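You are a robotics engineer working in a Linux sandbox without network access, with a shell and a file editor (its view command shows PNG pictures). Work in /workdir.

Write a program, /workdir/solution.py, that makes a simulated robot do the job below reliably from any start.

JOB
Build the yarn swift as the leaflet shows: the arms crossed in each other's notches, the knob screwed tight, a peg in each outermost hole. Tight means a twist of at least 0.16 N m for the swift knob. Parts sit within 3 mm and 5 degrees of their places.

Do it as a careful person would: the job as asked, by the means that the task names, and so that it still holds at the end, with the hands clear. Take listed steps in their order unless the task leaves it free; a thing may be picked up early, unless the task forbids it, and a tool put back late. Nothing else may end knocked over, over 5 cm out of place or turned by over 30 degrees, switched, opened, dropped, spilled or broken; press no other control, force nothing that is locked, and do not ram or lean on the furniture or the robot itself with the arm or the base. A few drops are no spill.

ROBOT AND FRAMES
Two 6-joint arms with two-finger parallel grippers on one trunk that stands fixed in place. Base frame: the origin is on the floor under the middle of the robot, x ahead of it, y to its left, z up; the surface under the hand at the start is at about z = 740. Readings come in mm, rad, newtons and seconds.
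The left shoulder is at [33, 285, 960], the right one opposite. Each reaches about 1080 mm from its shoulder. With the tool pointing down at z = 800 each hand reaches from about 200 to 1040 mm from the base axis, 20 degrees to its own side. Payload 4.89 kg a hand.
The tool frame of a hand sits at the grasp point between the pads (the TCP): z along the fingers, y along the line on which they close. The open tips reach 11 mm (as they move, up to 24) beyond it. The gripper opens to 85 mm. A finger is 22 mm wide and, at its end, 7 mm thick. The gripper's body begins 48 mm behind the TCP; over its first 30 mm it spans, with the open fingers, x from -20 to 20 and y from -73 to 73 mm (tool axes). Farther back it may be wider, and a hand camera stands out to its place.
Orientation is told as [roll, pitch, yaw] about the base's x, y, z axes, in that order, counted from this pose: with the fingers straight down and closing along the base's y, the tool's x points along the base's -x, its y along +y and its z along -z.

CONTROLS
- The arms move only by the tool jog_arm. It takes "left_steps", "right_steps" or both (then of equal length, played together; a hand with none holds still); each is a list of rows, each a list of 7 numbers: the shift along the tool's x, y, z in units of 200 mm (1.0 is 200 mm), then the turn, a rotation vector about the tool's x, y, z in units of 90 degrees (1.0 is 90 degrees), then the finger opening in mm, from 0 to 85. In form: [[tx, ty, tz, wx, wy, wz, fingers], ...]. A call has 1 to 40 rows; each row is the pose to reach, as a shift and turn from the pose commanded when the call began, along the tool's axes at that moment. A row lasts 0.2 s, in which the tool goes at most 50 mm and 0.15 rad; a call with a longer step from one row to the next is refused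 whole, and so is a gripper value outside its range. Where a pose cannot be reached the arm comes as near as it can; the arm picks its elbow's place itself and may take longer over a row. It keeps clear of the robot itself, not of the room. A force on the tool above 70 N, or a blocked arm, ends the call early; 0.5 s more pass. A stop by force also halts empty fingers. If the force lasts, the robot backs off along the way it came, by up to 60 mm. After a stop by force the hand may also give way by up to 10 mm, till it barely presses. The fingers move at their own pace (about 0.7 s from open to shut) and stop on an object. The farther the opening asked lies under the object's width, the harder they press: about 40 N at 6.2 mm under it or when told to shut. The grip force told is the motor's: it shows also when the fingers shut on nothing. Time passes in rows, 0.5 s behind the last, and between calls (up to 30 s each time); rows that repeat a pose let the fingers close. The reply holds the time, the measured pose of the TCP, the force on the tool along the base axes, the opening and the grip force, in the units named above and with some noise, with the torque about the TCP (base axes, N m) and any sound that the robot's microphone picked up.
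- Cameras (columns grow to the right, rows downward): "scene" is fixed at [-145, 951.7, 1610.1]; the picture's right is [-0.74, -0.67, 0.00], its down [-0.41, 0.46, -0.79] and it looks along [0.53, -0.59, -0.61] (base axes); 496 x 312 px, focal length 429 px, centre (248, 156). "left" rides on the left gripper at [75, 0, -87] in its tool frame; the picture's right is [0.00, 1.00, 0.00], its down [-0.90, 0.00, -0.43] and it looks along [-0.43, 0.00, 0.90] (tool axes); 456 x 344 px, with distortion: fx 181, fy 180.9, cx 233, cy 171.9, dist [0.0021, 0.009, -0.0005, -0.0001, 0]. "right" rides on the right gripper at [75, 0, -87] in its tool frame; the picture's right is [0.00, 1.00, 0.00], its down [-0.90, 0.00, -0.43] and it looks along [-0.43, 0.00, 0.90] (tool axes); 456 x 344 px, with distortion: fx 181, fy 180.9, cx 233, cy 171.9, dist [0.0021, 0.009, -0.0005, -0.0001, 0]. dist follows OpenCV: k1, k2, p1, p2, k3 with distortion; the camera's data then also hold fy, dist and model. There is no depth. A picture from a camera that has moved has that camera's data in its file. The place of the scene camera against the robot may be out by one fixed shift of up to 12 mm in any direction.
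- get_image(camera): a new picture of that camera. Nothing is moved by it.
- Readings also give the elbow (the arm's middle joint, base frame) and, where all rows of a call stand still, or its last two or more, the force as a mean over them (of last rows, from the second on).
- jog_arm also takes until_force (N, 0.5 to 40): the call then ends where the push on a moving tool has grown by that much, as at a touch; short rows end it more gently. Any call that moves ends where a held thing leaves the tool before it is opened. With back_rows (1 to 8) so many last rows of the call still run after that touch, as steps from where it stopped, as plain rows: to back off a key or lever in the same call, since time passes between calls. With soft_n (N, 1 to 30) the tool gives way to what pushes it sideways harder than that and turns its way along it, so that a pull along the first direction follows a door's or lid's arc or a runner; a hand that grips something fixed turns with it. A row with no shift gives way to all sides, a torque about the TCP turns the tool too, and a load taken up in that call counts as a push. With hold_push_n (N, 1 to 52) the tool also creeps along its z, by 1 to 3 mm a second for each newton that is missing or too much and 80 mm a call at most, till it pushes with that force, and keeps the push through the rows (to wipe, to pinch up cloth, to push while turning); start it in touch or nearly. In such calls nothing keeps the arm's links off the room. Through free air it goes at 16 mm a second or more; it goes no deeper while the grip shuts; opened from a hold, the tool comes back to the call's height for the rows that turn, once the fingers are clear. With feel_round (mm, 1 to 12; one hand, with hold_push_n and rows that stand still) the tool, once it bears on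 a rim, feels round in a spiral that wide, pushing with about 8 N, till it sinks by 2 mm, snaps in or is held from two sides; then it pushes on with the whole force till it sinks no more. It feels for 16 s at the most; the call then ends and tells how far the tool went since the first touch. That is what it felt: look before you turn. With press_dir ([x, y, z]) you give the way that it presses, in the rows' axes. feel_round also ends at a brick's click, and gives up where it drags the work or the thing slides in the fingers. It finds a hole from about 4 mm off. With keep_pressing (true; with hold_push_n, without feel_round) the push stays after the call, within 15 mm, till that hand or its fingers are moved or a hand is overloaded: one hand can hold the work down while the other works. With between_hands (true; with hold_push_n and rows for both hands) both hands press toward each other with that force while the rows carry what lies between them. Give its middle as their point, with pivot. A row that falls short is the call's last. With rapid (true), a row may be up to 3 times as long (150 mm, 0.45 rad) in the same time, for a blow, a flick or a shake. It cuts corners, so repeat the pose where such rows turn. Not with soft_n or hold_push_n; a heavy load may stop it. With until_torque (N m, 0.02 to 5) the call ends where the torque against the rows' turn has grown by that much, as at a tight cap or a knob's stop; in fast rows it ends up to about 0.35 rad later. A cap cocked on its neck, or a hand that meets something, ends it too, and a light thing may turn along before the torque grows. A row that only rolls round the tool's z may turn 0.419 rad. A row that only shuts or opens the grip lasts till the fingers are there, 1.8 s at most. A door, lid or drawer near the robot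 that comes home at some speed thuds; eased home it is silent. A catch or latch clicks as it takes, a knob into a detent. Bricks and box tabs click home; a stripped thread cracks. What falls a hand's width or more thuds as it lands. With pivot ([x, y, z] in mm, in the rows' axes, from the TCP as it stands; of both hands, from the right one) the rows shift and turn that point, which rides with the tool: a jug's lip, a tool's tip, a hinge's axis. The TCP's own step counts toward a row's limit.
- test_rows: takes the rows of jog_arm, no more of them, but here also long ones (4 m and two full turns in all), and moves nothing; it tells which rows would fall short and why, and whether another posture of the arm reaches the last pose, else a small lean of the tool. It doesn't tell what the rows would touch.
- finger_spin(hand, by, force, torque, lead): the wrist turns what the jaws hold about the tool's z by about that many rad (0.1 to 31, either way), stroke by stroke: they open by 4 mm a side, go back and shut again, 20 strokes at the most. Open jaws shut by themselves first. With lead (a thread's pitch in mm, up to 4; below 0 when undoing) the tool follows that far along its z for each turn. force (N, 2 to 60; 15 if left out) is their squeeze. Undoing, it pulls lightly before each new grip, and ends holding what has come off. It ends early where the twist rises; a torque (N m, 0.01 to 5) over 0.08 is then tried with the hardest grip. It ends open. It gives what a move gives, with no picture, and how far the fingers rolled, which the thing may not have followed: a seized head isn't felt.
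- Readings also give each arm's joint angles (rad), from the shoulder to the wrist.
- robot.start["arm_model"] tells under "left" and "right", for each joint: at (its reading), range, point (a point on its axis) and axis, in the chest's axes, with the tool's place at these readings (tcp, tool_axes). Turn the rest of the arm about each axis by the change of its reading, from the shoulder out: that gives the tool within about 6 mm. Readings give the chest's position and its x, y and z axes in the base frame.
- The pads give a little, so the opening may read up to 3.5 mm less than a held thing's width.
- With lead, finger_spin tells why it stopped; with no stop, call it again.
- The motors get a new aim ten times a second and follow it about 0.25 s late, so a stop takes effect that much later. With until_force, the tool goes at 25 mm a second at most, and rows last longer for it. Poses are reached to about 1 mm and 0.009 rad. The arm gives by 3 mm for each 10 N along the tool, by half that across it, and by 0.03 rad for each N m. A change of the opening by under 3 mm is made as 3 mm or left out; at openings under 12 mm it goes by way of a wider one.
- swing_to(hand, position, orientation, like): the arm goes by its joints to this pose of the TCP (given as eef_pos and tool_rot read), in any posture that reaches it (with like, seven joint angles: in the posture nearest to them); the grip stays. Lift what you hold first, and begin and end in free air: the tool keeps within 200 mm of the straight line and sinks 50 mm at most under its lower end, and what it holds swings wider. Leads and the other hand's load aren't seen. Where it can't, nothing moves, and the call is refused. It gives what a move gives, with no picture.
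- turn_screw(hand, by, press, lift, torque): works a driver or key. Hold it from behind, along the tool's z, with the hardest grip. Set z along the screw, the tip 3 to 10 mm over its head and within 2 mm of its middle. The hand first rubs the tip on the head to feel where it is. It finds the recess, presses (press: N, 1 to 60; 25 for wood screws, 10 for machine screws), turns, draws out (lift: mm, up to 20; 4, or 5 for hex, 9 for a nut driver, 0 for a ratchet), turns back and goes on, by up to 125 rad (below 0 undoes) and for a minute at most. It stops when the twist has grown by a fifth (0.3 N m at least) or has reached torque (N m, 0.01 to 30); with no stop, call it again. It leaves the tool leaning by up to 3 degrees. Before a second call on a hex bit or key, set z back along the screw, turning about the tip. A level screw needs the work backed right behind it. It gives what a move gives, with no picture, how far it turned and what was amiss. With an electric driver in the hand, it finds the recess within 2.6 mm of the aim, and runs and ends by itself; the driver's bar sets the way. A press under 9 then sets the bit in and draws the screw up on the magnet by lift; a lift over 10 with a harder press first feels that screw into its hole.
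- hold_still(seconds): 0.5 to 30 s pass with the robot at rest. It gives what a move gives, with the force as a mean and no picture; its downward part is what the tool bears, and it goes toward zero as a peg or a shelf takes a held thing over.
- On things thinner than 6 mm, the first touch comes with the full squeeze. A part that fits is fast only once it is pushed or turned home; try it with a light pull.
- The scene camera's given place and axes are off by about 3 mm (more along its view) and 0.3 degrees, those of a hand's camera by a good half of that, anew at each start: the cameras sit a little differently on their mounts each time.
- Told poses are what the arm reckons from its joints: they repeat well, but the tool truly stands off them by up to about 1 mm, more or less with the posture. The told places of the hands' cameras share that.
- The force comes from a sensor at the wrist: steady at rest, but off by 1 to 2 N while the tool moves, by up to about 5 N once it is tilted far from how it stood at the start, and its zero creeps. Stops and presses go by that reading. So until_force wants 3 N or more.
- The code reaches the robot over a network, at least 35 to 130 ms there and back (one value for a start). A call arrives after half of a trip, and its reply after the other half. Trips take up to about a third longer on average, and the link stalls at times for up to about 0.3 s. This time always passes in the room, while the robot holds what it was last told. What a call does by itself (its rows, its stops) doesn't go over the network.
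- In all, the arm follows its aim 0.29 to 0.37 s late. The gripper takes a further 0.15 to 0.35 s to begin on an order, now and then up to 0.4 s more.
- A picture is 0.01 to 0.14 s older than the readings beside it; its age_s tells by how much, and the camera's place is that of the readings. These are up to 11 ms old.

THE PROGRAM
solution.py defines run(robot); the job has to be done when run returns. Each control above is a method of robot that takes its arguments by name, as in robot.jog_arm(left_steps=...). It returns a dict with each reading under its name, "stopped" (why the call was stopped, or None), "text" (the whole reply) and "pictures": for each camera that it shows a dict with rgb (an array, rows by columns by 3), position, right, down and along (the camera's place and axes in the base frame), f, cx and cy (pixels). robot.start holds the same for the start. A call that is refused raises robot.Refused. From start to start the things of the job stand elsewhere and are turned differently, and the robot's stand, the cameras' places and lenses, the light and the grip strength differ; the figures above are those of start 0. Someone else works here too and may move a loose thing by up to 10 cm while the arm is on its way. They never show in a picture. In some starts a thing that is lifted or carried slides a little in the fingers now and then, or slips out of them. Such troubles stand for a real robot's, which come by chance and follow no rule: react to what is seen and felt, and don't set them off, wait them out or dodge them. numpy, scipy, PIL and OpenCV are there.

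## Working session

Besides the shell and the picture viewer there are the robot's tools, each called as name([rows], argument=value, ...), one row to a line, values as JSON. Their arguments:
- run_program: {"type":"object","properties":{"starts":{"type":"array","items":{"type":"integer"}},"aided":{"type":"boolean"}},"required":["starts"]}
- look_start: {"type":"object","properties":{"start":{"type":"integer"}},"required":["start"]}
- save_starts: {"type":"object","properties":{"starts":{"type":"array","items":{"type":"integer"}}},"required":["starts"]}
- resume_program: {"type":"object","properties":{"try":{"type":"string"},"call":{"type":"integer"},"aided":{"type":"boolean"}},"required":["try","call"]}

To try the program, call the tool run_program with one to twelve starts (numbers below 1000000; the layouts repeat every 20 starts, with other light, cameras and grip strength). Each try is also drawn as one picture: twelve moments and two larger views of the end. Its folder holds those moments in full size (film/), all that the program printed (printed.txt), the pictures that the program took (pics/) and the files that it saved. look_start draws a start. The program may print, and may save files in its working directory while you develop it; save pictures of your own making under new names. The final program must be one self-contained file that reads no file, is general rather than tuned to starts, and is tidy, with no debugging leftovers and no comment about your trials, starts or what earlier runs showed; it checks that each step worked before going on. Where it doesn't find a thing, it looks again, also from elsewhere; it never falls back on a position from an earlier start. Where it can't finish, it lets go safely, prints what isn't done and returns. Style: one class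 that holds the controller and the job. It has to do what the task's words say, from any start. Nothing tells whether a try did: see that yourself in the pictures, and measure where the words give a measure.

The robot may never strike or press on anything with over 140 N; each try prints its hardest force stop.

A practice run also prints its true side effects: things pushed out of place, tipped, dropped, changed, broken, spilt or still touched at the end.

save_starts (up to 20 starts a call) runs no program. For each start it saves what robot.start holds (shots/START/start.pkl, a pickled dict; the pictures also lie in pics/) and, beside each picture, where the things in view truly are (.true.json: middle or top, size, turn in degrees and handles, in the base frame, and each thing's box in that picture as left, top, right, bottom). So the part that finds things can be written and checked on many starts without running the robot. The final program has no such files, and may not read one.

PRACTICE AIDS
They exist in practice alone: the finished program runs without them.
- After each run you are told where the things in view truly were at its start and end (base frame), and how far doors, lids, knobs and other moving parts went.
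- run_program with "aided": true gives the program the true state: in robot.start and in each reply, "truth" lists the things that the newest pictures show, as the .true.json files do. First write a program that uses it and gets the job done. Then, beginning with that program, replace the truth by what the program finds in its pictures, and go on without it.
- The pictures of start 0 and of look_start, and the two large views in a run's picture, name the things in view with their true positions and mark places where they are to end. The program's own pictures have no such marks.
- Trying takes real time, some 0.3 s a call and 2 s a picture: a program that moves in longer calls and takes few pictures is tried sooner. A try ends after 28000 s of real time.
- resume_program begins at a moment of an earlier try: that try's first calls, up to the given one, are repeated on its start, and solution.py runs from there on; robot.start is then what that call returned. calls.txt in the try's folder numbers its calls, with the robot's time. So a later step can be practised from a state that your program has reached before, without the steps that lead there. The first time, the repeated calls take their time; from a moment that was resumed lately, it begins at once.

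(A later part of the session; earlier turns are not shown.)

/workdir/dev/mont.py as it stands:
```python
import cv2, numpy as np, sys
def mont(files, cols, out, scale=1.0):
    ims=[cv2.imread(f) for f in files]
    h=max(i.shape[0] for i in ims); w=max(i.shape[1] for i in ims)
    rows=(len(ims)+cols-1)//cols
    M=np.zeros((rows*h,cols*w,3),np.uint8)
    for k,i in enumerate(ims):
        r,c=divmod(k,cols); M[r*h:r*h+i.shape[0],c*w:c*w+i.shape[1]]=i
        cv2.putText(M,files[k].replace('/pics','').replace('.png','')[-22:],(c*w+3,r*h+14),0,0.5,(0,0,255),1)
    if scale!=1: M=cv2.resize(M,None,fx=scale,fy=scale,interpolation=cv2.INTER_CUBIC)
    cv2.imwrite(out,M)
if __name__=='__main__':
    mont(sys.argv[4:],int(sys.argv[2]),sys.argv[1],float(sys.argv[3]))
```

View /workdir/dev/m1.png

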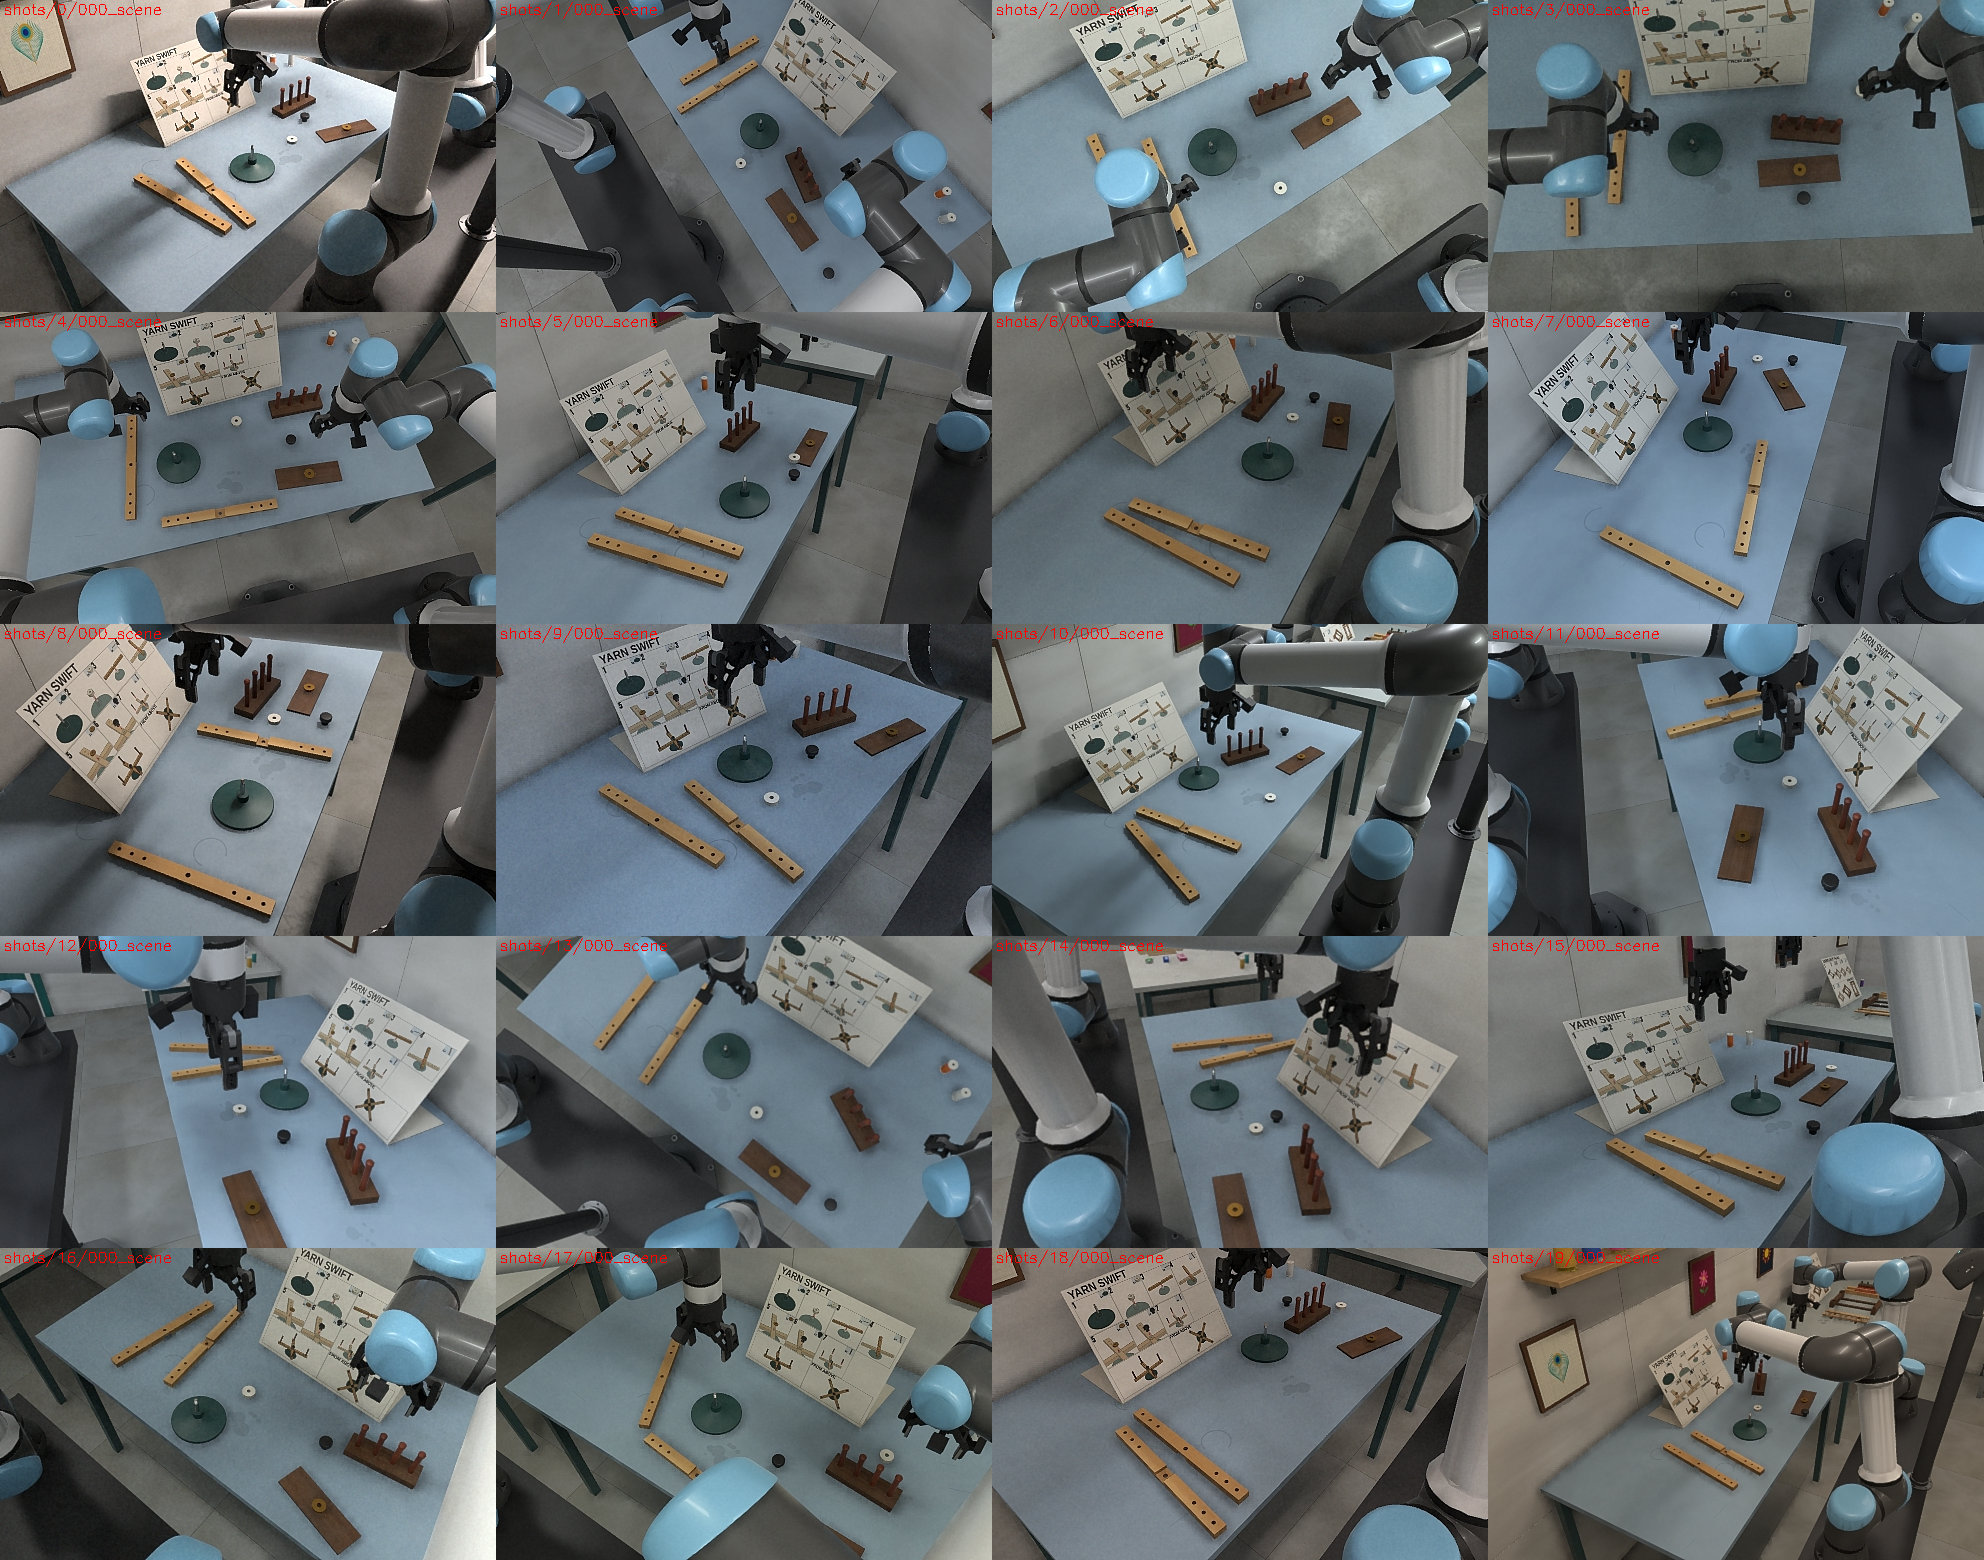

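View /workdir/dev/a.png

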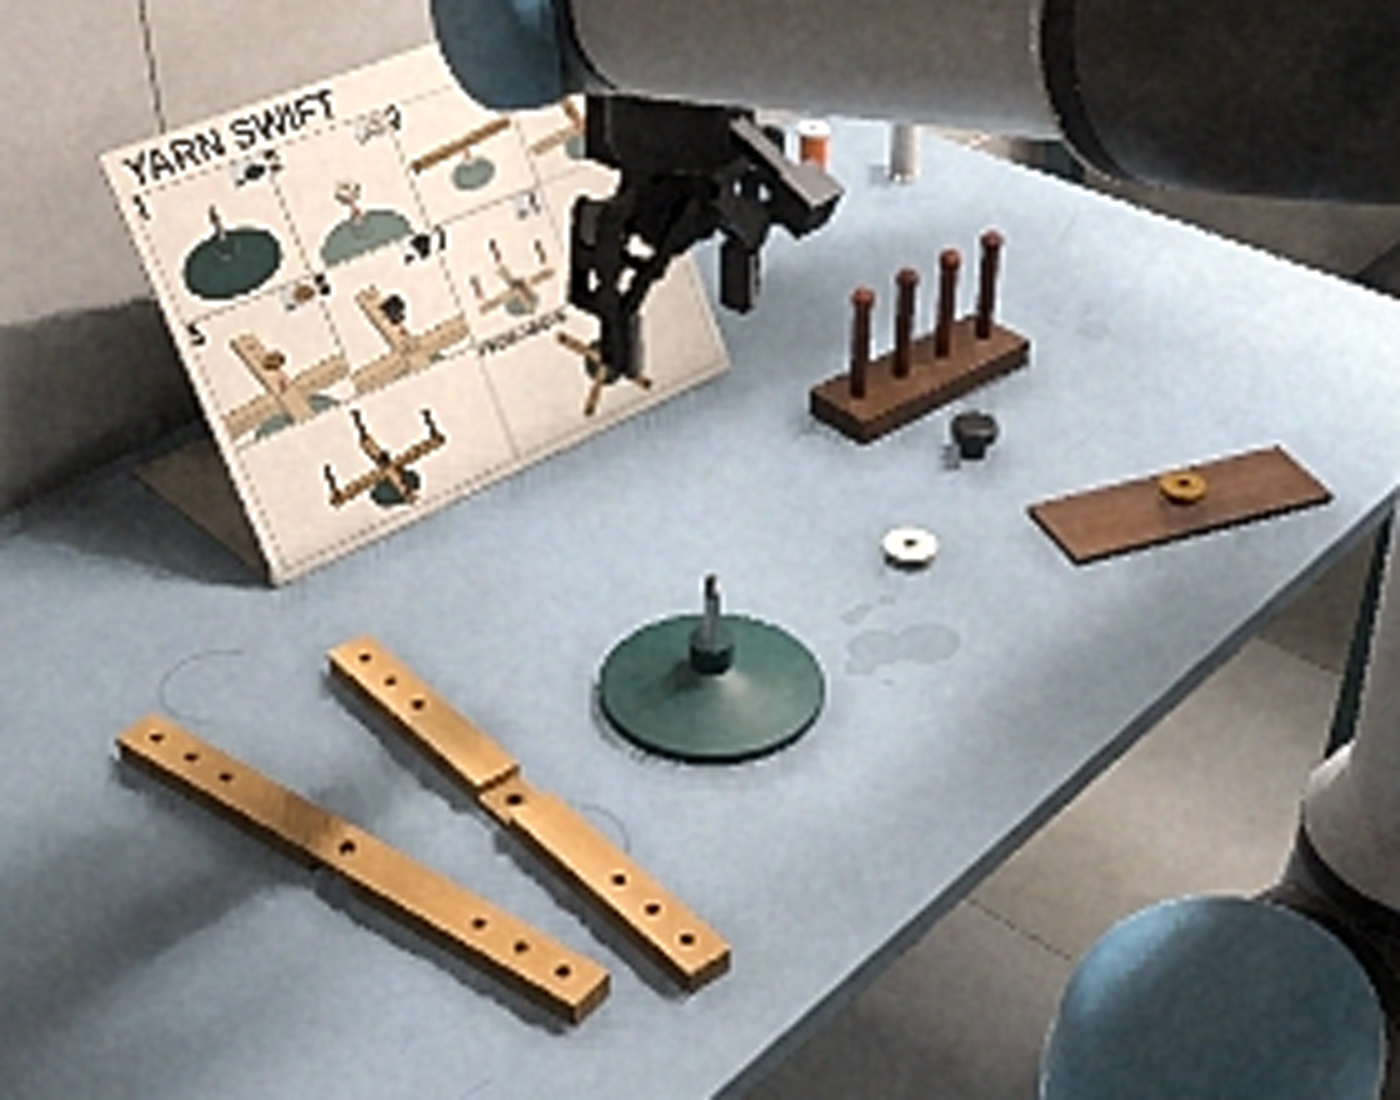

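```bash
cd /workdir; cat > dev/tab.py <<'E'
import json,glob,pickle
for s in range(20):
    T={}
    for f in glob.glob(f'shots/{s}/pics/*.true.json'):
        for t in json.load(open(f))['things']:
            T[(t['name'],tuple(t['centre']))]=t
    d=pickle.load(open(f'shots/{s}/start.pkl','rb'))
    print('start',s,d['left_eef_pos'],d['right_eef_pos'],d['chest position'],d['arm_model']['left']['point'][0], {k:(v['rgb'].shape,round(v['f']),v.get('dist')) for k,v in d['pictures'].items()})
    for k,t in sorted(T.items()):
        if t['name']=='yarn peg': continue
        print('    ',t['name'],t['centre'],t['size'],t['yaw'],t['tilt'],t['foot_top_z'], {a:b for a,b in t.items() if a not in('name','centre','size','yaw','tilt','foot_top_z','box')})
E
python3 dev/tab.py; python3 dev/mont.py dev/m1.png 4 1 $(for i in $(seq 0 19); do echo shots/$i/pics/000_left.png; done)
```

```text
start 0 [527.1, 192.4, 1033.1] [701.7, -391.1, 1028.7] [-0.1, -0.0, 959.9] [60.0, 420.0, 0.0] {'scene': ((312, 496, 3), 429, None), 'right': ((344, 456, 3), 181, array([ 0.0021,  0.009 , -0.0005, -0.0001,  0.    ])), 'left': ((344, 456, 3), 181, array([ 0.0021,  0.009 , -0.0005, -0.0001,  0.    ]))}
start 1 [487.5, 276.7, 1107.3] [563.1, -259.5, 1103.1] [-0.1, 0.1, 959.9] [60.0, 420.0, 0.0] {'scene': ((312, 496, 3), 330, None), 'right': ((344, 456, 3), 181, array([ 0.0021,  0.009 , -0.0005, -0.0001,  0.    ])), 'left': ((344, 456, 3), 181, array([ 0.0021,  0.009 , -0.0005, -0.0001,  0.    ]))}
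     bearing bush [437.0, 61.0, 746.0] [36.0, 36.0, 12.0] 120.0 0 [740.0, 752.0] {}
     brass washer [474.0, -194.0, 758.0] [32.0, 32.0, 5.0] -89.0 0 [756.0, 761.0] {}
     fittings board [474.0, -194.0, 748.0] [210.0, 70.0, 16.0] -89.0 0 [740.0, 756.0] {}
     swift arm [534.0, 371.0, 749.0] [360.0, 30.0, 18.0] 3.0 0 [740.0, 758.0] {}
     swift arm [604.0, 472.0, 749.0] [360.0, 30.0, 18.0] 2.0 180 [740.0, 758.0] {}
     swift foot [564.0, 131.0, 786.0] [144.0, 144.0, 93.0] -5.0 0 [740.0, 833.0] {}
     swift knob [470.0, -395.0, 754.0] [34.0, 34.0, 28.0] 39.0 0 [740.0, 768.0] {}
     yarn peg block [592.0, -96.0, 751.0] [180.0, 60.0, 23.0] -103.0 0 [740.0, 763.0] {}
start 2 [540.7, 149.1, 1100.8] [602.4, -351.8, 1023.2] [-0.1, 0.2, 959.9] [60.0, 420.0, 0.0] {'scene': ((312, 496, 3), 401, None), 'right': ((344, 456, 3), 181, array([ 0.0021,  0.009 , -0.0005, -0.0001,  0.    ])), 'left': ((344, 456, 3), 181, array([ 0.0021,  0.009 , -0.0005, -0.0001,  0.    ]))}
start 3 [588.9, 294.8, 1039.7] [617.7, -202.8, 1114.2] [-0.0, 0.1, 960.0] [60.0, 420.0, 0.0] {'scene': ((312, 496, 3), 429, None), 'right': ((344, 456, 3), 181, array([ 0.0021,  0.009 , -0.0005, -0.0001,  0.    ])), 'left': ((344, 456, 3), 181, array([ 0.0021,  0.009 , -0.0005, -0.0001,  0.    ]))}
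     bearing bush [763.0, -267.0, 746.0] [36.0, 36.0, 12.0] 144.0 0 [740.0, 752.0] {}
     brass washer [552.0, -82.0, 758.0] [32.0, 32.0, 5.0] -88.0 0 [756.0, 761.0] {}
     fittings board [552.0, -82.0, 748.0] [210.0, 70.0, 16.0] -88.0 0 [740.0, 756.0] {}
     leaflet [878.0, 94.0, 873.0] [420.0, 193.0, 265.0] -88.0 0 [740.0, 1005.0] {}
     swift arm [588.0, 502.0, 749.0] [360.0, 30.0, 18.0] 3.0 180 [740.0, 758.0] {}
     swift arm [665.0, 380.0, 749.0] [360.0, 30.0, 18.0] -3.0 0 [740.0, 758.0] {}
     swift foot [620.0, 185.0, 786.0] [144.0, 144.0, 93.0] 114.0 0 [740.0, 833.0] {}
     swift knob [479.0, -86.0, 754.0] [34.0, 34.0, 28.0] 176.0 0 [740.0, 768.0] {}
     yarn peg block [658.0, -106.0, 751.0] [180.0, 60.0, 23.0] -98.0 0 [740.0, 763.0] {}
start 4 [678.1, 313.4, 1016.1] [523.6, -200.6, 1033.1] [-0.0, -0.1, 960.1] [60.0, 420.0, 0.0] {'scene': ((312, 496, 3), 350, None), 'right': ((344, 456, 3), 181, array([ 0.0021,  0.009 , -0.0005, -0.0001,  0.    ])), 'left': ((344, 456, 3), 181, array([ 0.0021,  0.009 , -0.0005, -0.0001,  0.    ]))}
     bearing bush [750.0, 13.0, 746.0] [36.0, 36.0, 12.0] -160.0 0 [740.0, 752.0] {}
     brass washer [507.0, -173.0, 758.0] [32.0, 32.0, 5.0] -94.0 0 [756.0, 761.0] {}
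     fittings board [507.0, -173.0, 748.0] [210.0, 70.0, 16.0] -94.0 0 [740.0, 756.0] {}
     leaflet [935.0, 38.0, 873.0] [420.0, 193.0, 265.0] -86.0 0 [740.0, 1005.0] {}
     swift arm [448.0, 131.0, 749.0] [360.0, 30.0, 18.0] 87.0 0 [740.0, 758.0] {}
     swift arm [668.0, 381.0, 749.0] [360.0, 30.0, 18.0] -7.0 180 [740.0, 758.0] {}
     swift foot [645.0, 231.0, 786.0] [144.0, 144.0, 93.0] 169.0 0 [740.0, 833.0] {}
     swift knob [636.0, -148.0, 754.0] [34.0, 34.0, 28.0] 127.0 0 [740.0, 768.0] {}
     yarn peg block [763.0, -200.0, 751.0] [180.0, 60.0, 23.0] -90.0 0 [740.0, 763.0] {}
start 5 [550.1, 109.4, 1116.8] [576.2, -414.3, 1050.7] [0.0, 0.0, 959.9] [60.0, 420.0, 0.0] {'scene': ((312, 496, 3), 361, None), 'right': ((344, 456, 3), 181, array([ 0.0021,  0.009 , -0.0005, -0.0001,  0.    ])), 'left': ((344, 456, 3), 181, array([ 0.0021,  0.009 , -0.0005, -0.0001,  0.    ]))}
     bearing bush [520.0, -204.0, 754.0] [36.0, 36.0, 12.0] -54.0 0 [748.0, 760.0] {}
     brass washer [501.0, -303.0, 758.0] [32.0, 32.0, 5.0] -88.0 0 [756.0, 761.0] {}
     fittings board [501.0, -303.0, 748.0] [210.0, 70.0, 16.0] -88.0 0 [740.0, 756.0] {}
     swift arm [672.0, 313.0, 749.0] [360.0, 30.0, 18.0] 8.0 180 [740.0, 758.0] {}
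     swift arm [675.0, 221.0, 749.0] [360.0, 30.0, 18.0] -175.0 0 [740.0, 758.0] {}
     swift foot [578.0, 30.0, 786.0] [144.0, 144.0, 93.0] -164.0 0 [740.0, 833.0] {}
     swift knob [489.0, -123.0, 754.0] [34.0, 34.0, 28.0] 84.0 0 [740.0, 768.0] {}
     yarn peg block [738.0, -247.0, 751.0] [180.0, 60.0, 23.0] -93.0 0 [740.0, 763.0] {}
start 6 [664.6, 210.8, 1028.0] [679.7, -364.6, 1049.9] [0.2, 0.1, 959.8] [60.0, 420.0, 0.0] {'scene': ((312, 496, 3), 397, None), 'right': ((344, 456, 3), 181, array([ 0.0021,  0.009 , -0.0005, -0.0001,  0.    ])), 'left': ((344, 456, 3), 181, array([ 0.0021,  0.009 , -0.0005, -0.0001,  0.    ]))}
start 7 [605.3, 141.5, 1067.5] [512.4, -226.7, 1091.8] [0.1, -0.1, 960.1] [60.0, 420.0, 0.0] {'scene': ((312, 496, 3), 396, None), 'right': ((344, 456, 3), 181, array([ 0.0021,  0.009 , -0.0005, -0.0001,  0.    ])), 'left': ((344, 456, 3), 181, array([ 0.0021,  0.009 , -0.0005, -0.0001,  0.    ]))}
start 8 [545.9, 127.7, 1027.3] [534.7, -401.3, 1018.9] [-0.1, -0.1, 960.1] [60.0, 420.0, 0.0] {'scene': ((312, 496, 3), 410, None), 'right': ((344, 456, 3), 181, array([ 0.0021,  0.009 , -0.0005, -0.0001,  0.    ])), 'left': ((344, 456, 3), 181, array([ 0.0021,  0.009 , -0.0005, -0.0001,  0.    ]))}
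     bearing bush [486.0, -137.0, 746.0] [36.0, 36.0, 12.0] 99.0 0 [740.0, 752.0] {}
     brass washer [438.0, -297.0, 758.0] [32.0, 32.0, 5.0] -89.0 0 [756.0, 761.0] {}
     cotton reel [846.0, -520.0, 768.0] [28.0, 27.0, 56.0] -90.0 0 [740.0, 796.0] {}
     cotton reel [896.0, -450.0, 768.0] [28.0, 27.0, 56.0] -90.0 0 [740.0, 796.0] {}
     fittings board [438.0, -297.0, 748.0] [210.0, 70.0, 16.0] -89.0 0 [740.0, 756.0] {}
     leaflet [804.0, 104.0, 873.0] [420.0, 193.0, 265.0] -85.0 0 [740.0, 1005.0] {}
     swift arm [473.0, 382.0, 749.0] [360.0, 30.0, 18.0] 1.0 180 [740.0, 758.0] {}
     swift arm [480.0, -40.0, 749.0] [360.0, 30.0, 18.0] 7.0 0 [740.0, 758.0] {}
     swift foot [448.0, 167.0, 786.0] [144.0, 144.0, 93.0] 143.0 0 [740.0, 833.0] {}
     swift knob [354.0, -183.0, 754.0] [34.0, 34.0, 28.0] -59.0 0 [740.0, 768.0] {}
     yarn peg block [564.0, -208.0, 751.0] [180.0, 60.0, 23.0] -96.0 0 [740.0, 763.0] {}
start 9 [540.0, 149.3, 1069.1] [598.4, -462.0, 1083.2] [0.1, -0.0, 959.9] [60.0, 420.0, 0.0] {'scene': ((312, 496, 3), 429, None), 'right': ((344, 456, 3), 181, array([ 0.0021,  0.009 , -0.0005, -0.0001,  0.    ])), 'left': ((344, 456, 3), 181, array([ 0.0021,  0.009 , -0.0005, -0.0001,  0.    ]))}
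     bearing bush [521.0, 69.0, 746.0] [36.0, 36.0, 12.0] 97.0 0 [740.0, 752.0] {}
     brass washer [417.0, -341.0, 758.0] [32.0, 32.0, 5.0] -108.0 0 [756.0, 761.0] {}
     cotton reel [896.0, -570.0, 768.0] [28.0, 27.0, 56.0] -90.0 0 [740.0, 796.0] {}
     fittings board [417.0, -341.0, 748.0] [210.0, 70.0, 16.0] -108.0 0 [740.0, 756.0] {}
     swift arm [526.0, 185.0, 749.0] [360.0, 30.0, 18.0] 172.0 0 [740.0, 758.0] {}
     swift arm [670.0, 291.0, 749.0] [360.0, 30.0, 18.0] 3.0 180 [740.0, 758.0] {}
     swift foot [654.0, 8.0, 786.0] [144.0, 144.0, 93.0] -178.0 0 [740.0, 833.0] {}
     swift knob [540.0, -130.0, 754.0] [34.0, 34.0, 28.0] -112.0 0 [740.0, 768.0] {}
     yarn peg block [593.0, -277.0, 751.0] [180.0, 60.0, 23.0] -114.0 0 [740.0, 763.0] {}
start 10 [531.5, 302.0, 1069.3] [638.5, -230.2, 1009.3] [0.1, 0.0, 960.0] [60.0, 420.0, 0.0] {'scene': ((312, 496, 3), 429, None), 'right': ((344, 456, 3), 181, array([ 0.0021,  0.009 , -0.0005, -0.0001,  0.    ])), 'left': ((344, 456, 3), 181, array([ 0.0021,  0.009 , -0.0005, -0.0001,  0.    ]))}
     bearing bush [478.0, 104.0, 746.0] [36.0, 36.0, 12.0] -58.0 0 [740.0, 752.0] {}
     brass washer [495.0, -163.0, 758.0] [32.0, 32.0, 5.0] -103.0 0 [756.0, 761.0] {}
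     cotton reel [946.0, -420.0, 768.0] [28.0, 27.0, 56.0] -90.0 0 [740.0, 796.0] {}
     cotton reel [996.0, -350.0, 768.0] [28.0, 27.0, 56.0] -90.0 0 [740.0, 796.0] {}
     fittings board [495.0, -163.0, 748.0] [210.0, 70.0, 16.0] -103.0 0 [740.0, 756.0] {}
     swift arm [608.0, 510.0, 749.0] [360.0, 30.0, 18.0] -20.0 180 [740.0, 758.0] {}
     swift arm [618.0, 373.0, 749.0] [360.0, 30.0, 18.0] 4.0 0 [740.0, 758.0] {}
     swift foot [747.0, 137.0, 786.0] [144.0, 144.0, 93.0] -88.0 0 [740.0, 833.0] {}
     swift knob [638.0, -306.0, 754.0] [34.0, 34.0, 28.0] -2.0 0 [740.0, 768.0] {}
     yarn peg block [687.0, -76.0, 751.0] [180.0, 60.0, 23.0] -119.0 0 [740.0, 763.0] {}
start 11 [537.4, 159.3, 1023.1] [543.3, -275.5, 1052.5] [-0.2, -0.0, 960.0] [60.0, 420.0, 0.0] {'scene': ((312, 496, 3), 429, None), 'right': ((344, 456, 3), 181, array([ 0.0021,  0.009 , -0.0005, -0.0001,  0.    ])), 'left': ((344, 456, 3), 181, array([ 0.0021,  0.009 , -0.0005, -0.0001,  0.    ]))}
     bearing bush [662.0, -104.0, 746.0] [36.0, 36.0, 12.0] 173.0 0 [740.0, 752.0] {}
     brass washer [492.0, -247.0, 758.0] [32.0, 32.0, 5.0] -117.0 0 [756.0, 761.0] {}
     fittings board [492.0, -247.0, 748.0] [210.0, 70.0, 16.0] -117.0 0 [740.0, 756.0] {}
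     swift arm [583.0, 212.0, 749.0] [360.0, 30.0, 18.0] -172.0 0 [740.0, 758.0] {}
     swift arm [725.0, 323.0, 749.0] [360.0, 30.0, 18.0] 5.0 180 [740.0, 758.0] {}
     swift foot [638.0, 60.0, 786.0] [144.0, 144.0, 93.0] 160.0 0 [740.0, 833.0] {}
     swift knob [621.0, -410.0, 754.0] [34.0, 34.0, 28.0] 70.0 0 [740.0, 768.0] {}
     yarn peg block [706.0, -313.0, 751.0] [180.0, 60.0, 23.0] -95.0 0 [740.0, 763.0] {}
start 12 [526.7, 192.8, 1083.8] [501.0, -251.3, 1084.6] [0.0, 0.1, 959.8] [60.0, 420.0, 0.0] {'scene': ((312, 496, 3), 366, None), 'right': ((344, 456, 3), 181, array([ 0.0021,  0.009 , -0.0005, -0.0001,  0.    ])), 'left': ((344, 456, 3), 181, array([ 0.0021,  0.009 , -0.0005, -0.0001,  0.    ]))}
     bearing bush [608.0, 21.0, 746.0] [36.0, 36.0, 12.0] -54.0 0 [740.0, 752.0] {}
     brass washer [539.0, -297.0, 758.0] [32.0, 32.0, 5.0] -88.0 0 [756.0, 761.0] {}
     fittings board [539.0, -297.0, 748.0] [210.0, 70.0, 16.0] -88.0 0 [740.0, 756.0] {}
     swift arm [632.0, 227.0, 749.0] [360.0, 30.0, 18.0] -2.0 0 [740.0, 758.0] {}
     swift arm [641.0, 349.0, 749.0] [360.0, 30.0, 18.0] -22.0 180 [740.0, 758.0] {}
     swift foot [753.0, 52.0, 786.0] [144.0, 144.0, 93.0] -142.0 0 [740.0, 833.0] {}
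     swift knob [679.0, -124.0, 754.0] [34.0, 34.0, 28.0] -133.0 0 [740.0, 768.0] {}
     yarn peg block [788.0, -260.0, 751.0] [180.0, 60.0, 23.0] -100.0 0 [740.0, 763.0] {}
start 13 [559.6, 26.8, 1034.7] [503.7, -572.7, 1088.0] [-0.0, 0.0, 960.0] [60.0, 420.0, 0.0] {'scene': ((312, 496, 3), 408, None), 'right': ((344, 456, 3), 181, array([ 0.0021,  0.009 , -0.0005, -0.0001,  0.    ])), 'left': ((344, 456, 3), 181, array([ 0.0021,  0.009 , -0.0005, -0.0001,  0.    ]))}
     bearing bush [405.0, -177.0, 746.0] [36.0, 36.0, 12.0] -39.0 0 [740.0, 752.0] {}
     brass washer [300.0, -316.0, 758.0] [32.0, 32.0, 5.0] -92.0 0 [756.0, 761.0] {}
     cotton reel [796.0, -620.0, 768.0] [28.0, 27.0, 56.0] -90.0 0 [740.0, 796.0] {}
     leaflet [802.0, -152.0, 873.0] [420.0, 193.0, 265.0] -88.0 0 [740.0, 1005.0] {}
     swift arm [458.0, 159.0, 749.0] [360.0, 30.0, 18.0] 5.0 0 [740.0, 758.0] {}
     swift arm [460.0, 330.0, 749.0] [360.0, 30.0, 18.0] 3.0 180 [740.0, 758.0] {}
     swift foot [491.0, -3.0, 786.0] [144.0, 144.0, 93.0] -74.0 0 [740.0, 833.0] {}
     swift knob [318.0, -492.0, 754.0] [34.0, 34.0, 28.0] 27.0 0 [740.0, 768.0] {}
     yarn peg block [557.0, -415.0, 751.0] [180.0, 60.0, 23.0] -117.0 0 [740.0, 763.0] {}
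start 14 [547.5, 120.1, 1042.8] [505.3, -338.6, 1095.1] [0.1, -0.0, 960.0] [60.0, 420.0, 0.0] {'scene': ((312, 496, 3), 374, None), 'right': ((344, 456, 3), 181, array([ 0.0021,  0.009 , -0.0005, -0.0001,  0.    ])), 'left': ((344, 456, 3), 181, array([ 0.0021,  0.009 , -0.0005, -0.0001,  0.    ]))}
     bearing bush [438.0, -110.0, 746.0] [36.0, 36.0, 12.0] 179.0 0 [740.0, 752.0] {}
     brass washer [309.0, -337.0, 758.0] [32.0, 32.0, 5.0] -97.0 0 [756.0, 761.0] {}
     fittings board [309.0, -337.0, 748.0] [210.0, 70.0, 16.0] -97.0 0 [740.0, 756.0] {}
     leaflet [715.0, -99.0, 873.0] [420.0, 193.0, 265.0] -78.0 0 [740.0, 1005.0] {}
     swift arm [481.0, 348.0, 749.0] [360.0, 30.0, 18.0] -6.0 180 [740.0, 758.0] {}
     swift arm [550.0, 247.0, 749.0] [360.0, 30.0, 18.0] 5.0 0 [740.0, 758.0] {}
     swift foot [375.0, 70.0, 786.0] [144.0, 144.0, 93.0] -121.0 0 [740.0, 833.0] {}
     swift knob [504.0, -90.0, 754.0] [34.0, 34.0, 28.0] -171.0 0 [740.0, 768.0] {}
     yarn peg block [492.0, -302.0, 751.0] [180.0, 60.0, 23.0] -105.0 0 [740.0, 763.0] {}
start 15 [560.6, 7.4, 1018.6] [583.8, -473.4, 1089.3] [0.1, -0.0, 960.0] [60.0, 420.0, 0.0] {'scene': ((312, 496, 3), 378, None), 'right': ((344, 456, 3), 181, array([ 0.0021,  0.009 , -0.0005, -0.0001,  0.    ])), 'left': ((344, 456, 3), 181, array([ 0.0021,  0.009 , -0.0005, -0.0001,  0.    ]))}
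     bearing bush [399.0, -468.0, 746.0] [36.0, 36.0, 12.0] 85.0 0 [740.0, 752.0] {}
     brass washer [354.0, -284.0, 758.0] [32.0, 32.0, 5.0] -93.0 0 [756.0, 761.0] {}
     cotton reel [796.0, -570.0, 768.0] [28.0, 27.0, 56.0] -90.0 0 [740.0, 796.0] {}
     cotton reel [846.0, -500.0, 768.0] [28.0, 27.0, 56.0] -90.0 0 [740.0, 796.0] {}
     leaflet [771.0, 21.0, 873.0] [420.0, 193.0, 265.0] -97.0 0 [740.0, 1005.0] {}
     swift arm [441.0, 198.0, 749.0] [360.0, 30.0, 18.0] 1.0 0 [740.0, 758.0] {}
     swift arm [489.0, 293.0, 749.0] [360.0, 30.0, 18.0] -5.0 180 [740.0, 758.0] {}
     swift foot [489.0, -93.0, 786.0] [144.0, 144.0, 93.0] 175.0 0 [740.0, 833.0] {}
     swift knob [291.0, -35.0, 754.0] [34.0, 34.0, 28.0] -52.0 0 [740.0, 768.0] {}
     yarn peg block [482.0, -346.0, 751.0] [180.0, 60.0, 23.0] -93.0 0 [740.0, 763.0] {}
start 16 [535.9, 161.6, 1082.4] [513.0, -225.6, 1094.1] [0.2, 0.2, 960.2] [60.0, 420.0, 0.0] {'scene': ((312, 496, 3), 429, None), 'right': ((344, 456, 3), 181, array([ 0.0021,  0.009 , -0.0005, -0.0001,  0.    ])), 'left': ((344, 456, 3), 181, array([ 0.0021,  0.009 , -0.0005, -0.0001,  0.    ]))}
     bearing bush [570.0, 122.0, 746.0] [36.0, 36.0, 12.0] 21.0 0 [740.0, 752.0] {}
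     brass washer [416.0, -208.0, 758.0] [32.0, 32.0, 5.0] -105.0 0 [756.0, 761.0] {}
     fittings board [416.0, -208.0, 748.0] [210.0, 70.0, 16.0] -105.0 0 [740.0, 756.0] {}
     leaflet [817.0, 2.0, 873.0] [420.0, 193.0, 265.0] -93.0 0 [740.0, 1005.0] {}
     swift arm [582.0, 458.0, 749.0] [360.0, 30.0, 18.0] -8.0 180 [740.0, 758.0] {}
     swift arm [628.0, 330.0, 749.0] [360.0, 30.0, 18.0] 6.0 0 [740.0, 758.0] {}
     swift foot [420.0, 168.0, 786.0] [144.0, 144.0, 93.0] 106.0 0 [740.0, 833.0] {}
     swift knob [563.0, -130.0, 754.0] [34.0, 34.0, 28.0] 130.0 0 [740.0, 768.0] {}
     yarn peg block [614.0, -262.0, 751.0] [180.0, 60.0, 23.0] -83.0 0 [740.0, 763.0] {}
start 17 [552.3, 93.5, 1041.3] [581.4, -401.4, 1039.4] [-0.0, 0.1, 960.1] [60.0, 420.0, 0.0] {'scene': ((312, 496, 3), 429, None), 'right': ((344, 456, 3), 181, array([ 0.0021,  0.009 , -0.0005, -0.0001,  0.    ])), 'left': ((344, 456, 3), 181, array([ 0.0021,  0.009 , -0.0005, -0.0001,  0.    ]))}
     bearing bush [715.0, -338.0, 746.0] [36.0, 36.0, 12.0] -54.0 0 [740.0, 752.0] {}
     brass washer [425.0, -284.0, 758.0] [32.0, 32.0, 5.0] -91.0 0 [756.0, 761.0] {}
     cotton reel [896.0, -520.0, 768.0] [28.0, 27.0, 56.0] -90.0 0 [740.0, 796.0] {}
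     fittings board [425.0, -284.0, 748.0] [210.0, 70.0, 16.0] -91.0 0 [740.0, 756.0] {}
     leaflet [888.0, -50.0, 873.0] [420.0, 193.0, 265.0] -98.0 0 [740.0, 1005.0] {}
     swift arm [399.0, 42.0, 749.0] [360.0, 30.0, 18.0] 84.0 0 [740.0, 758.0] {}
     swift arm [605.0, 327.0, 749.0] [360.0, 30.0, 18.0] 24.0 180 [740.0, 758.0] {}
     swift foot [588.0, 116.0, 786.0] [144.0, 144.0, 93.0] -50.0 0 [740.0, 833.0] {}
     swift knob [542.0, -112.0, 754.0] [34.0, 34.0, 28.0] 36.0 0 [740.0, 768.0] {}
     yarn peg block [610.0, -317.0, 751.0] [180.0, 60.0, 23.0] -94.0 0 [740.0, 763.0] {}
start 18 [548.0, 118.2, 1046.8] [586.4, -373.9, 1062.8] [0.1, 0.0, 959.9] [60.0, 420.0, 0.0] {'scene': ((312, 496, 3), 402, None), 'right': ((344, 456, 3), 181, array([ 0.0021,  0.009 , -0.0005, -0.0001,  0.    ])), 'left': ((344, 456, 3), 181, array([ 0.0021,  0.009 , -0.0005, -0.0001,  0.    ]))}
start 19 [558.6, 48.2, 1070.4] [590.1, -531.9, 1043.1] [-0.0, 0.0, 959.9] [60.0, 420.0, 0.0] {'scene': ((312, 496, 3), 429, None), 'right': ((344, 456, 3), 181, array([ 0.0021,  0.009 , -0.0005, -0.0001,  0.    ])), 'left': ((344, 456, 3), 181, array([ 0.0021,  0.009 , -0.0005, -0.0001,  0.    ]))}
```

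View /workdir/dev/m1.png

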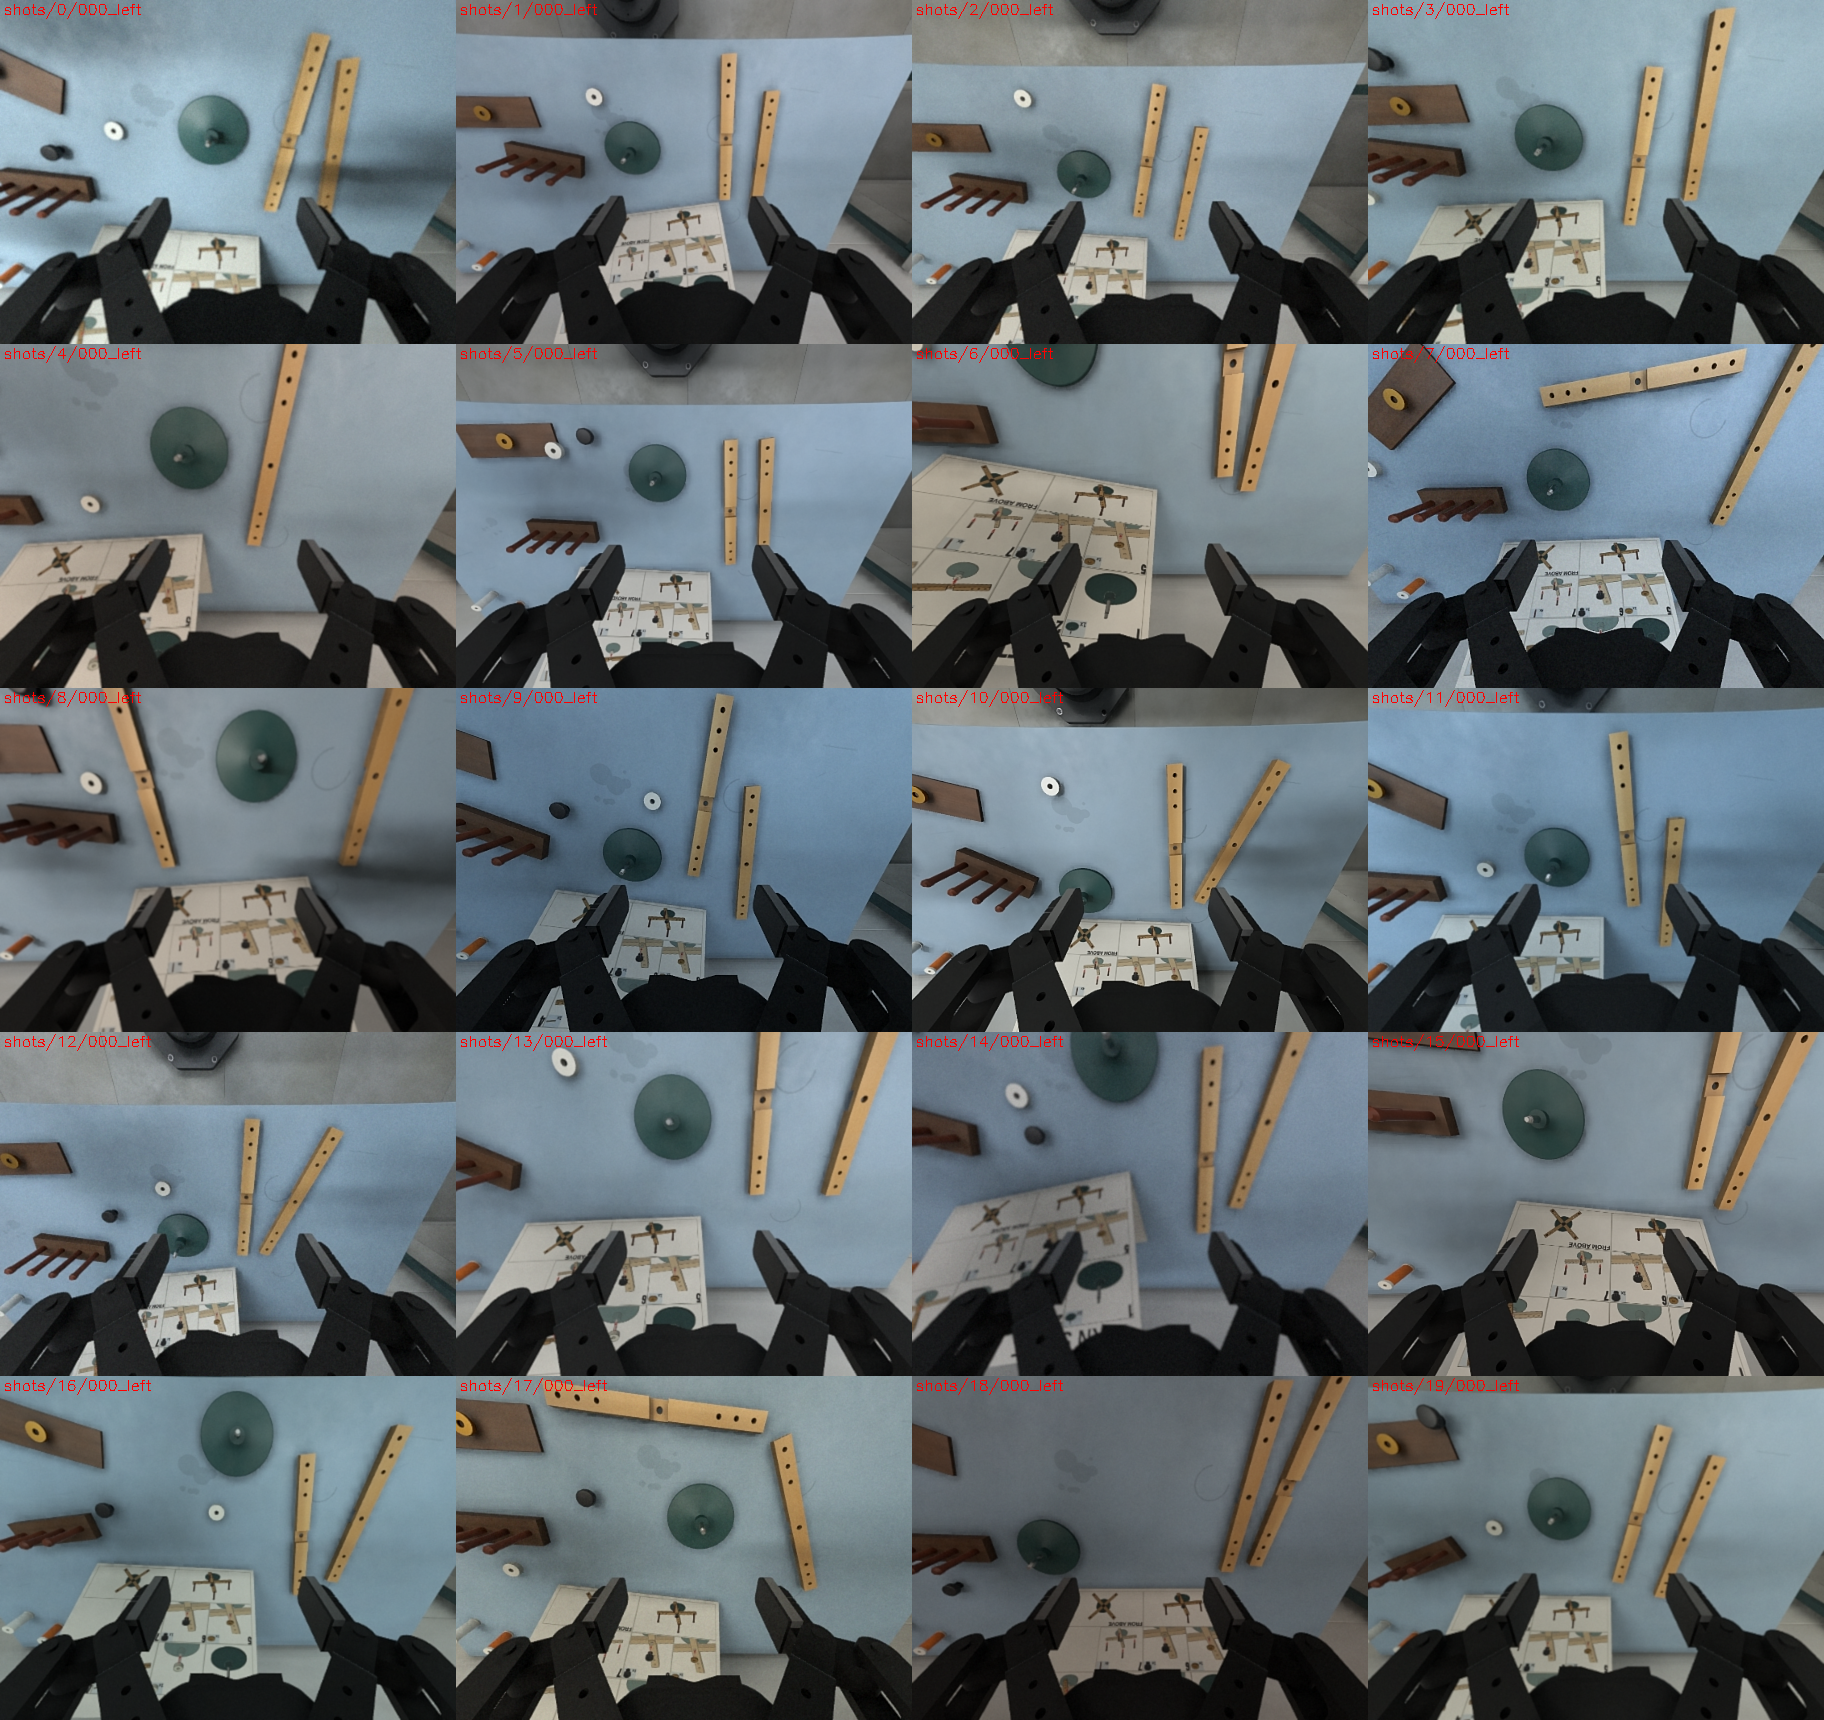

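```bash
cd /workdir; cat > dev/base0.py <<'E'
import numpy as np, cv2, pickle
from scipy.spatial.transform import Rotation as Rot
R0=np.diag([-1.,1.,-1.])
def rot(roll=0,pitch=0,yaw=0): return Rot.from_euler('xyz',[roll,pitch,yaw]).as_matrix()@R0
class B:
    def __init__(s,robot):
        s.r=robot; s.st=robot.start; s.grip={h:85. for h in('left','right')}; s.n=0; s.log=[]
        for h in s.grip: s.grip[h]=min(85,s.st[h+'_opening'])
    def pose(s,h): return np.array(s.st[h+'_eef_pos'],float), rot(*s.st[h+'_tool_rot'])
    def move(s,h,p=None,R=None,g=None,step=40,astep=0.13,hold=0,**kw):
        p0,Ra=s.pose(h)
        p=p0 if p is None else np.array(p,float); R=Ra if R is None else R
        if g is not None: s.grip[h]=g
        d=Ra.T@(p-p0); w=Rot.from_matrix(Ra.T@R).as_rotvec()
        n=int(max(1,np.ceil(np.linalg.norm(d)/step),np.ceil(np.linalg.norm(w)/astep)))
        rows=[[*(d*k/n/200),*(w*k/n/(np.pi/2)),s.grip[h]] for k in range(1,n+1)]
        rows+= [rows[-1]]*hold
        s.st=s.r.jog_arm(**{h+'_steps':[[float(x) for x in r] for r in rows]},**kw)
        q,_=s.pose(h)
        print('move',h,np.round(p,1),'->',q,s.st[h+'_tool_rot'],'F',s.st[h+'_ft_force'],'T',s.st[h+'_torque'],'op',s.st[h+'_opening'],s.st[h+'_finger_force'],s.st['stopped'],'t',s.st['t'])
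        return s.st
    def pic(s,h,tag=''):
        r=s.r.get_image(camera=h); s.n+=1
        pickle.dump(dict(pic=r['pictures'][h],st={k:v for k,v in s.st.items() if k!='pictures'},truth=r.get('truth')),open(f'p{s.n:02d}_{tag}.pkl','wb'))
        return r
E
cat > dev/e1.py <<'E'
def run(robot):
    b=B(robot)
    T={}
    for t in robot.start['truth']:
        print(t); T.setdefault(t['name'],[]).append(t)
    L=np.array(T['leaflet'][0]['centre'])
    # look at leaflet
    for dy in (100,-20,):
        for dz,dx in((120,-130),(40,-170)):
            b.move('left',L+[dx,dy,dz],rot(0,-0.5,0)); r=b.pic('left','leaf')
    print(r['text'], r.keys())
    f=np.array(T['swift foot'][0]['centre'])
    b.move('left',[f[0],f[1],950],rot()); b.pic('left','foot')
    b.move('left',[f[0],f[1],860],rot()); b.pic('left','foot')
    b.move('left',[f[0]-100,f[1],860],rot(0,-0.9,0)); b.pic('left','foot')
    b.move('left',[f[0]-40,f[1],800],rot(0,-0.9,0)) if 0 else None
    b.move('left',[f[0],f[1],950],rot())
    for a in T['swift arm']:
        c=np.array(a['centre'])
        b.move('left',[c[0],c[1],880],rot()); b.pic('left','arm')
        b.move('left',[c[0],c[1],790],rot()); b.pic('left','arm')
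        b.move('left',[c[0],c[1],880],rot())
    b.move('left',[500,400,1000],rot())
    for n in('brass washer','swift knob','bearing bush'):
        c=np.array(T[n][0]['centre'])
        b.move('right',[c[0],c[1],950],rot())
        b.move('right',[c[0],c[1],c[2]+40],rot()); b.pic('right',n[-4:])
        b.move('right',[c[0],c[1],950],rot())
    c=np.array(T['yarn peg block'][0]['centre'])
    b.move('right',[c[0],c[1],950],rot()); b.pic('right','peg')
    b.move('right',[c[0],c[1],890],rot()); b.pic('right','peg')
    b.move('right',[c[0]-120,c[1],880],rot(0,-0.7,0)); b.pic('right','peg')
E
cat dev/base0.py dev/e1.py > solution.py
```

```text
(no output)
```

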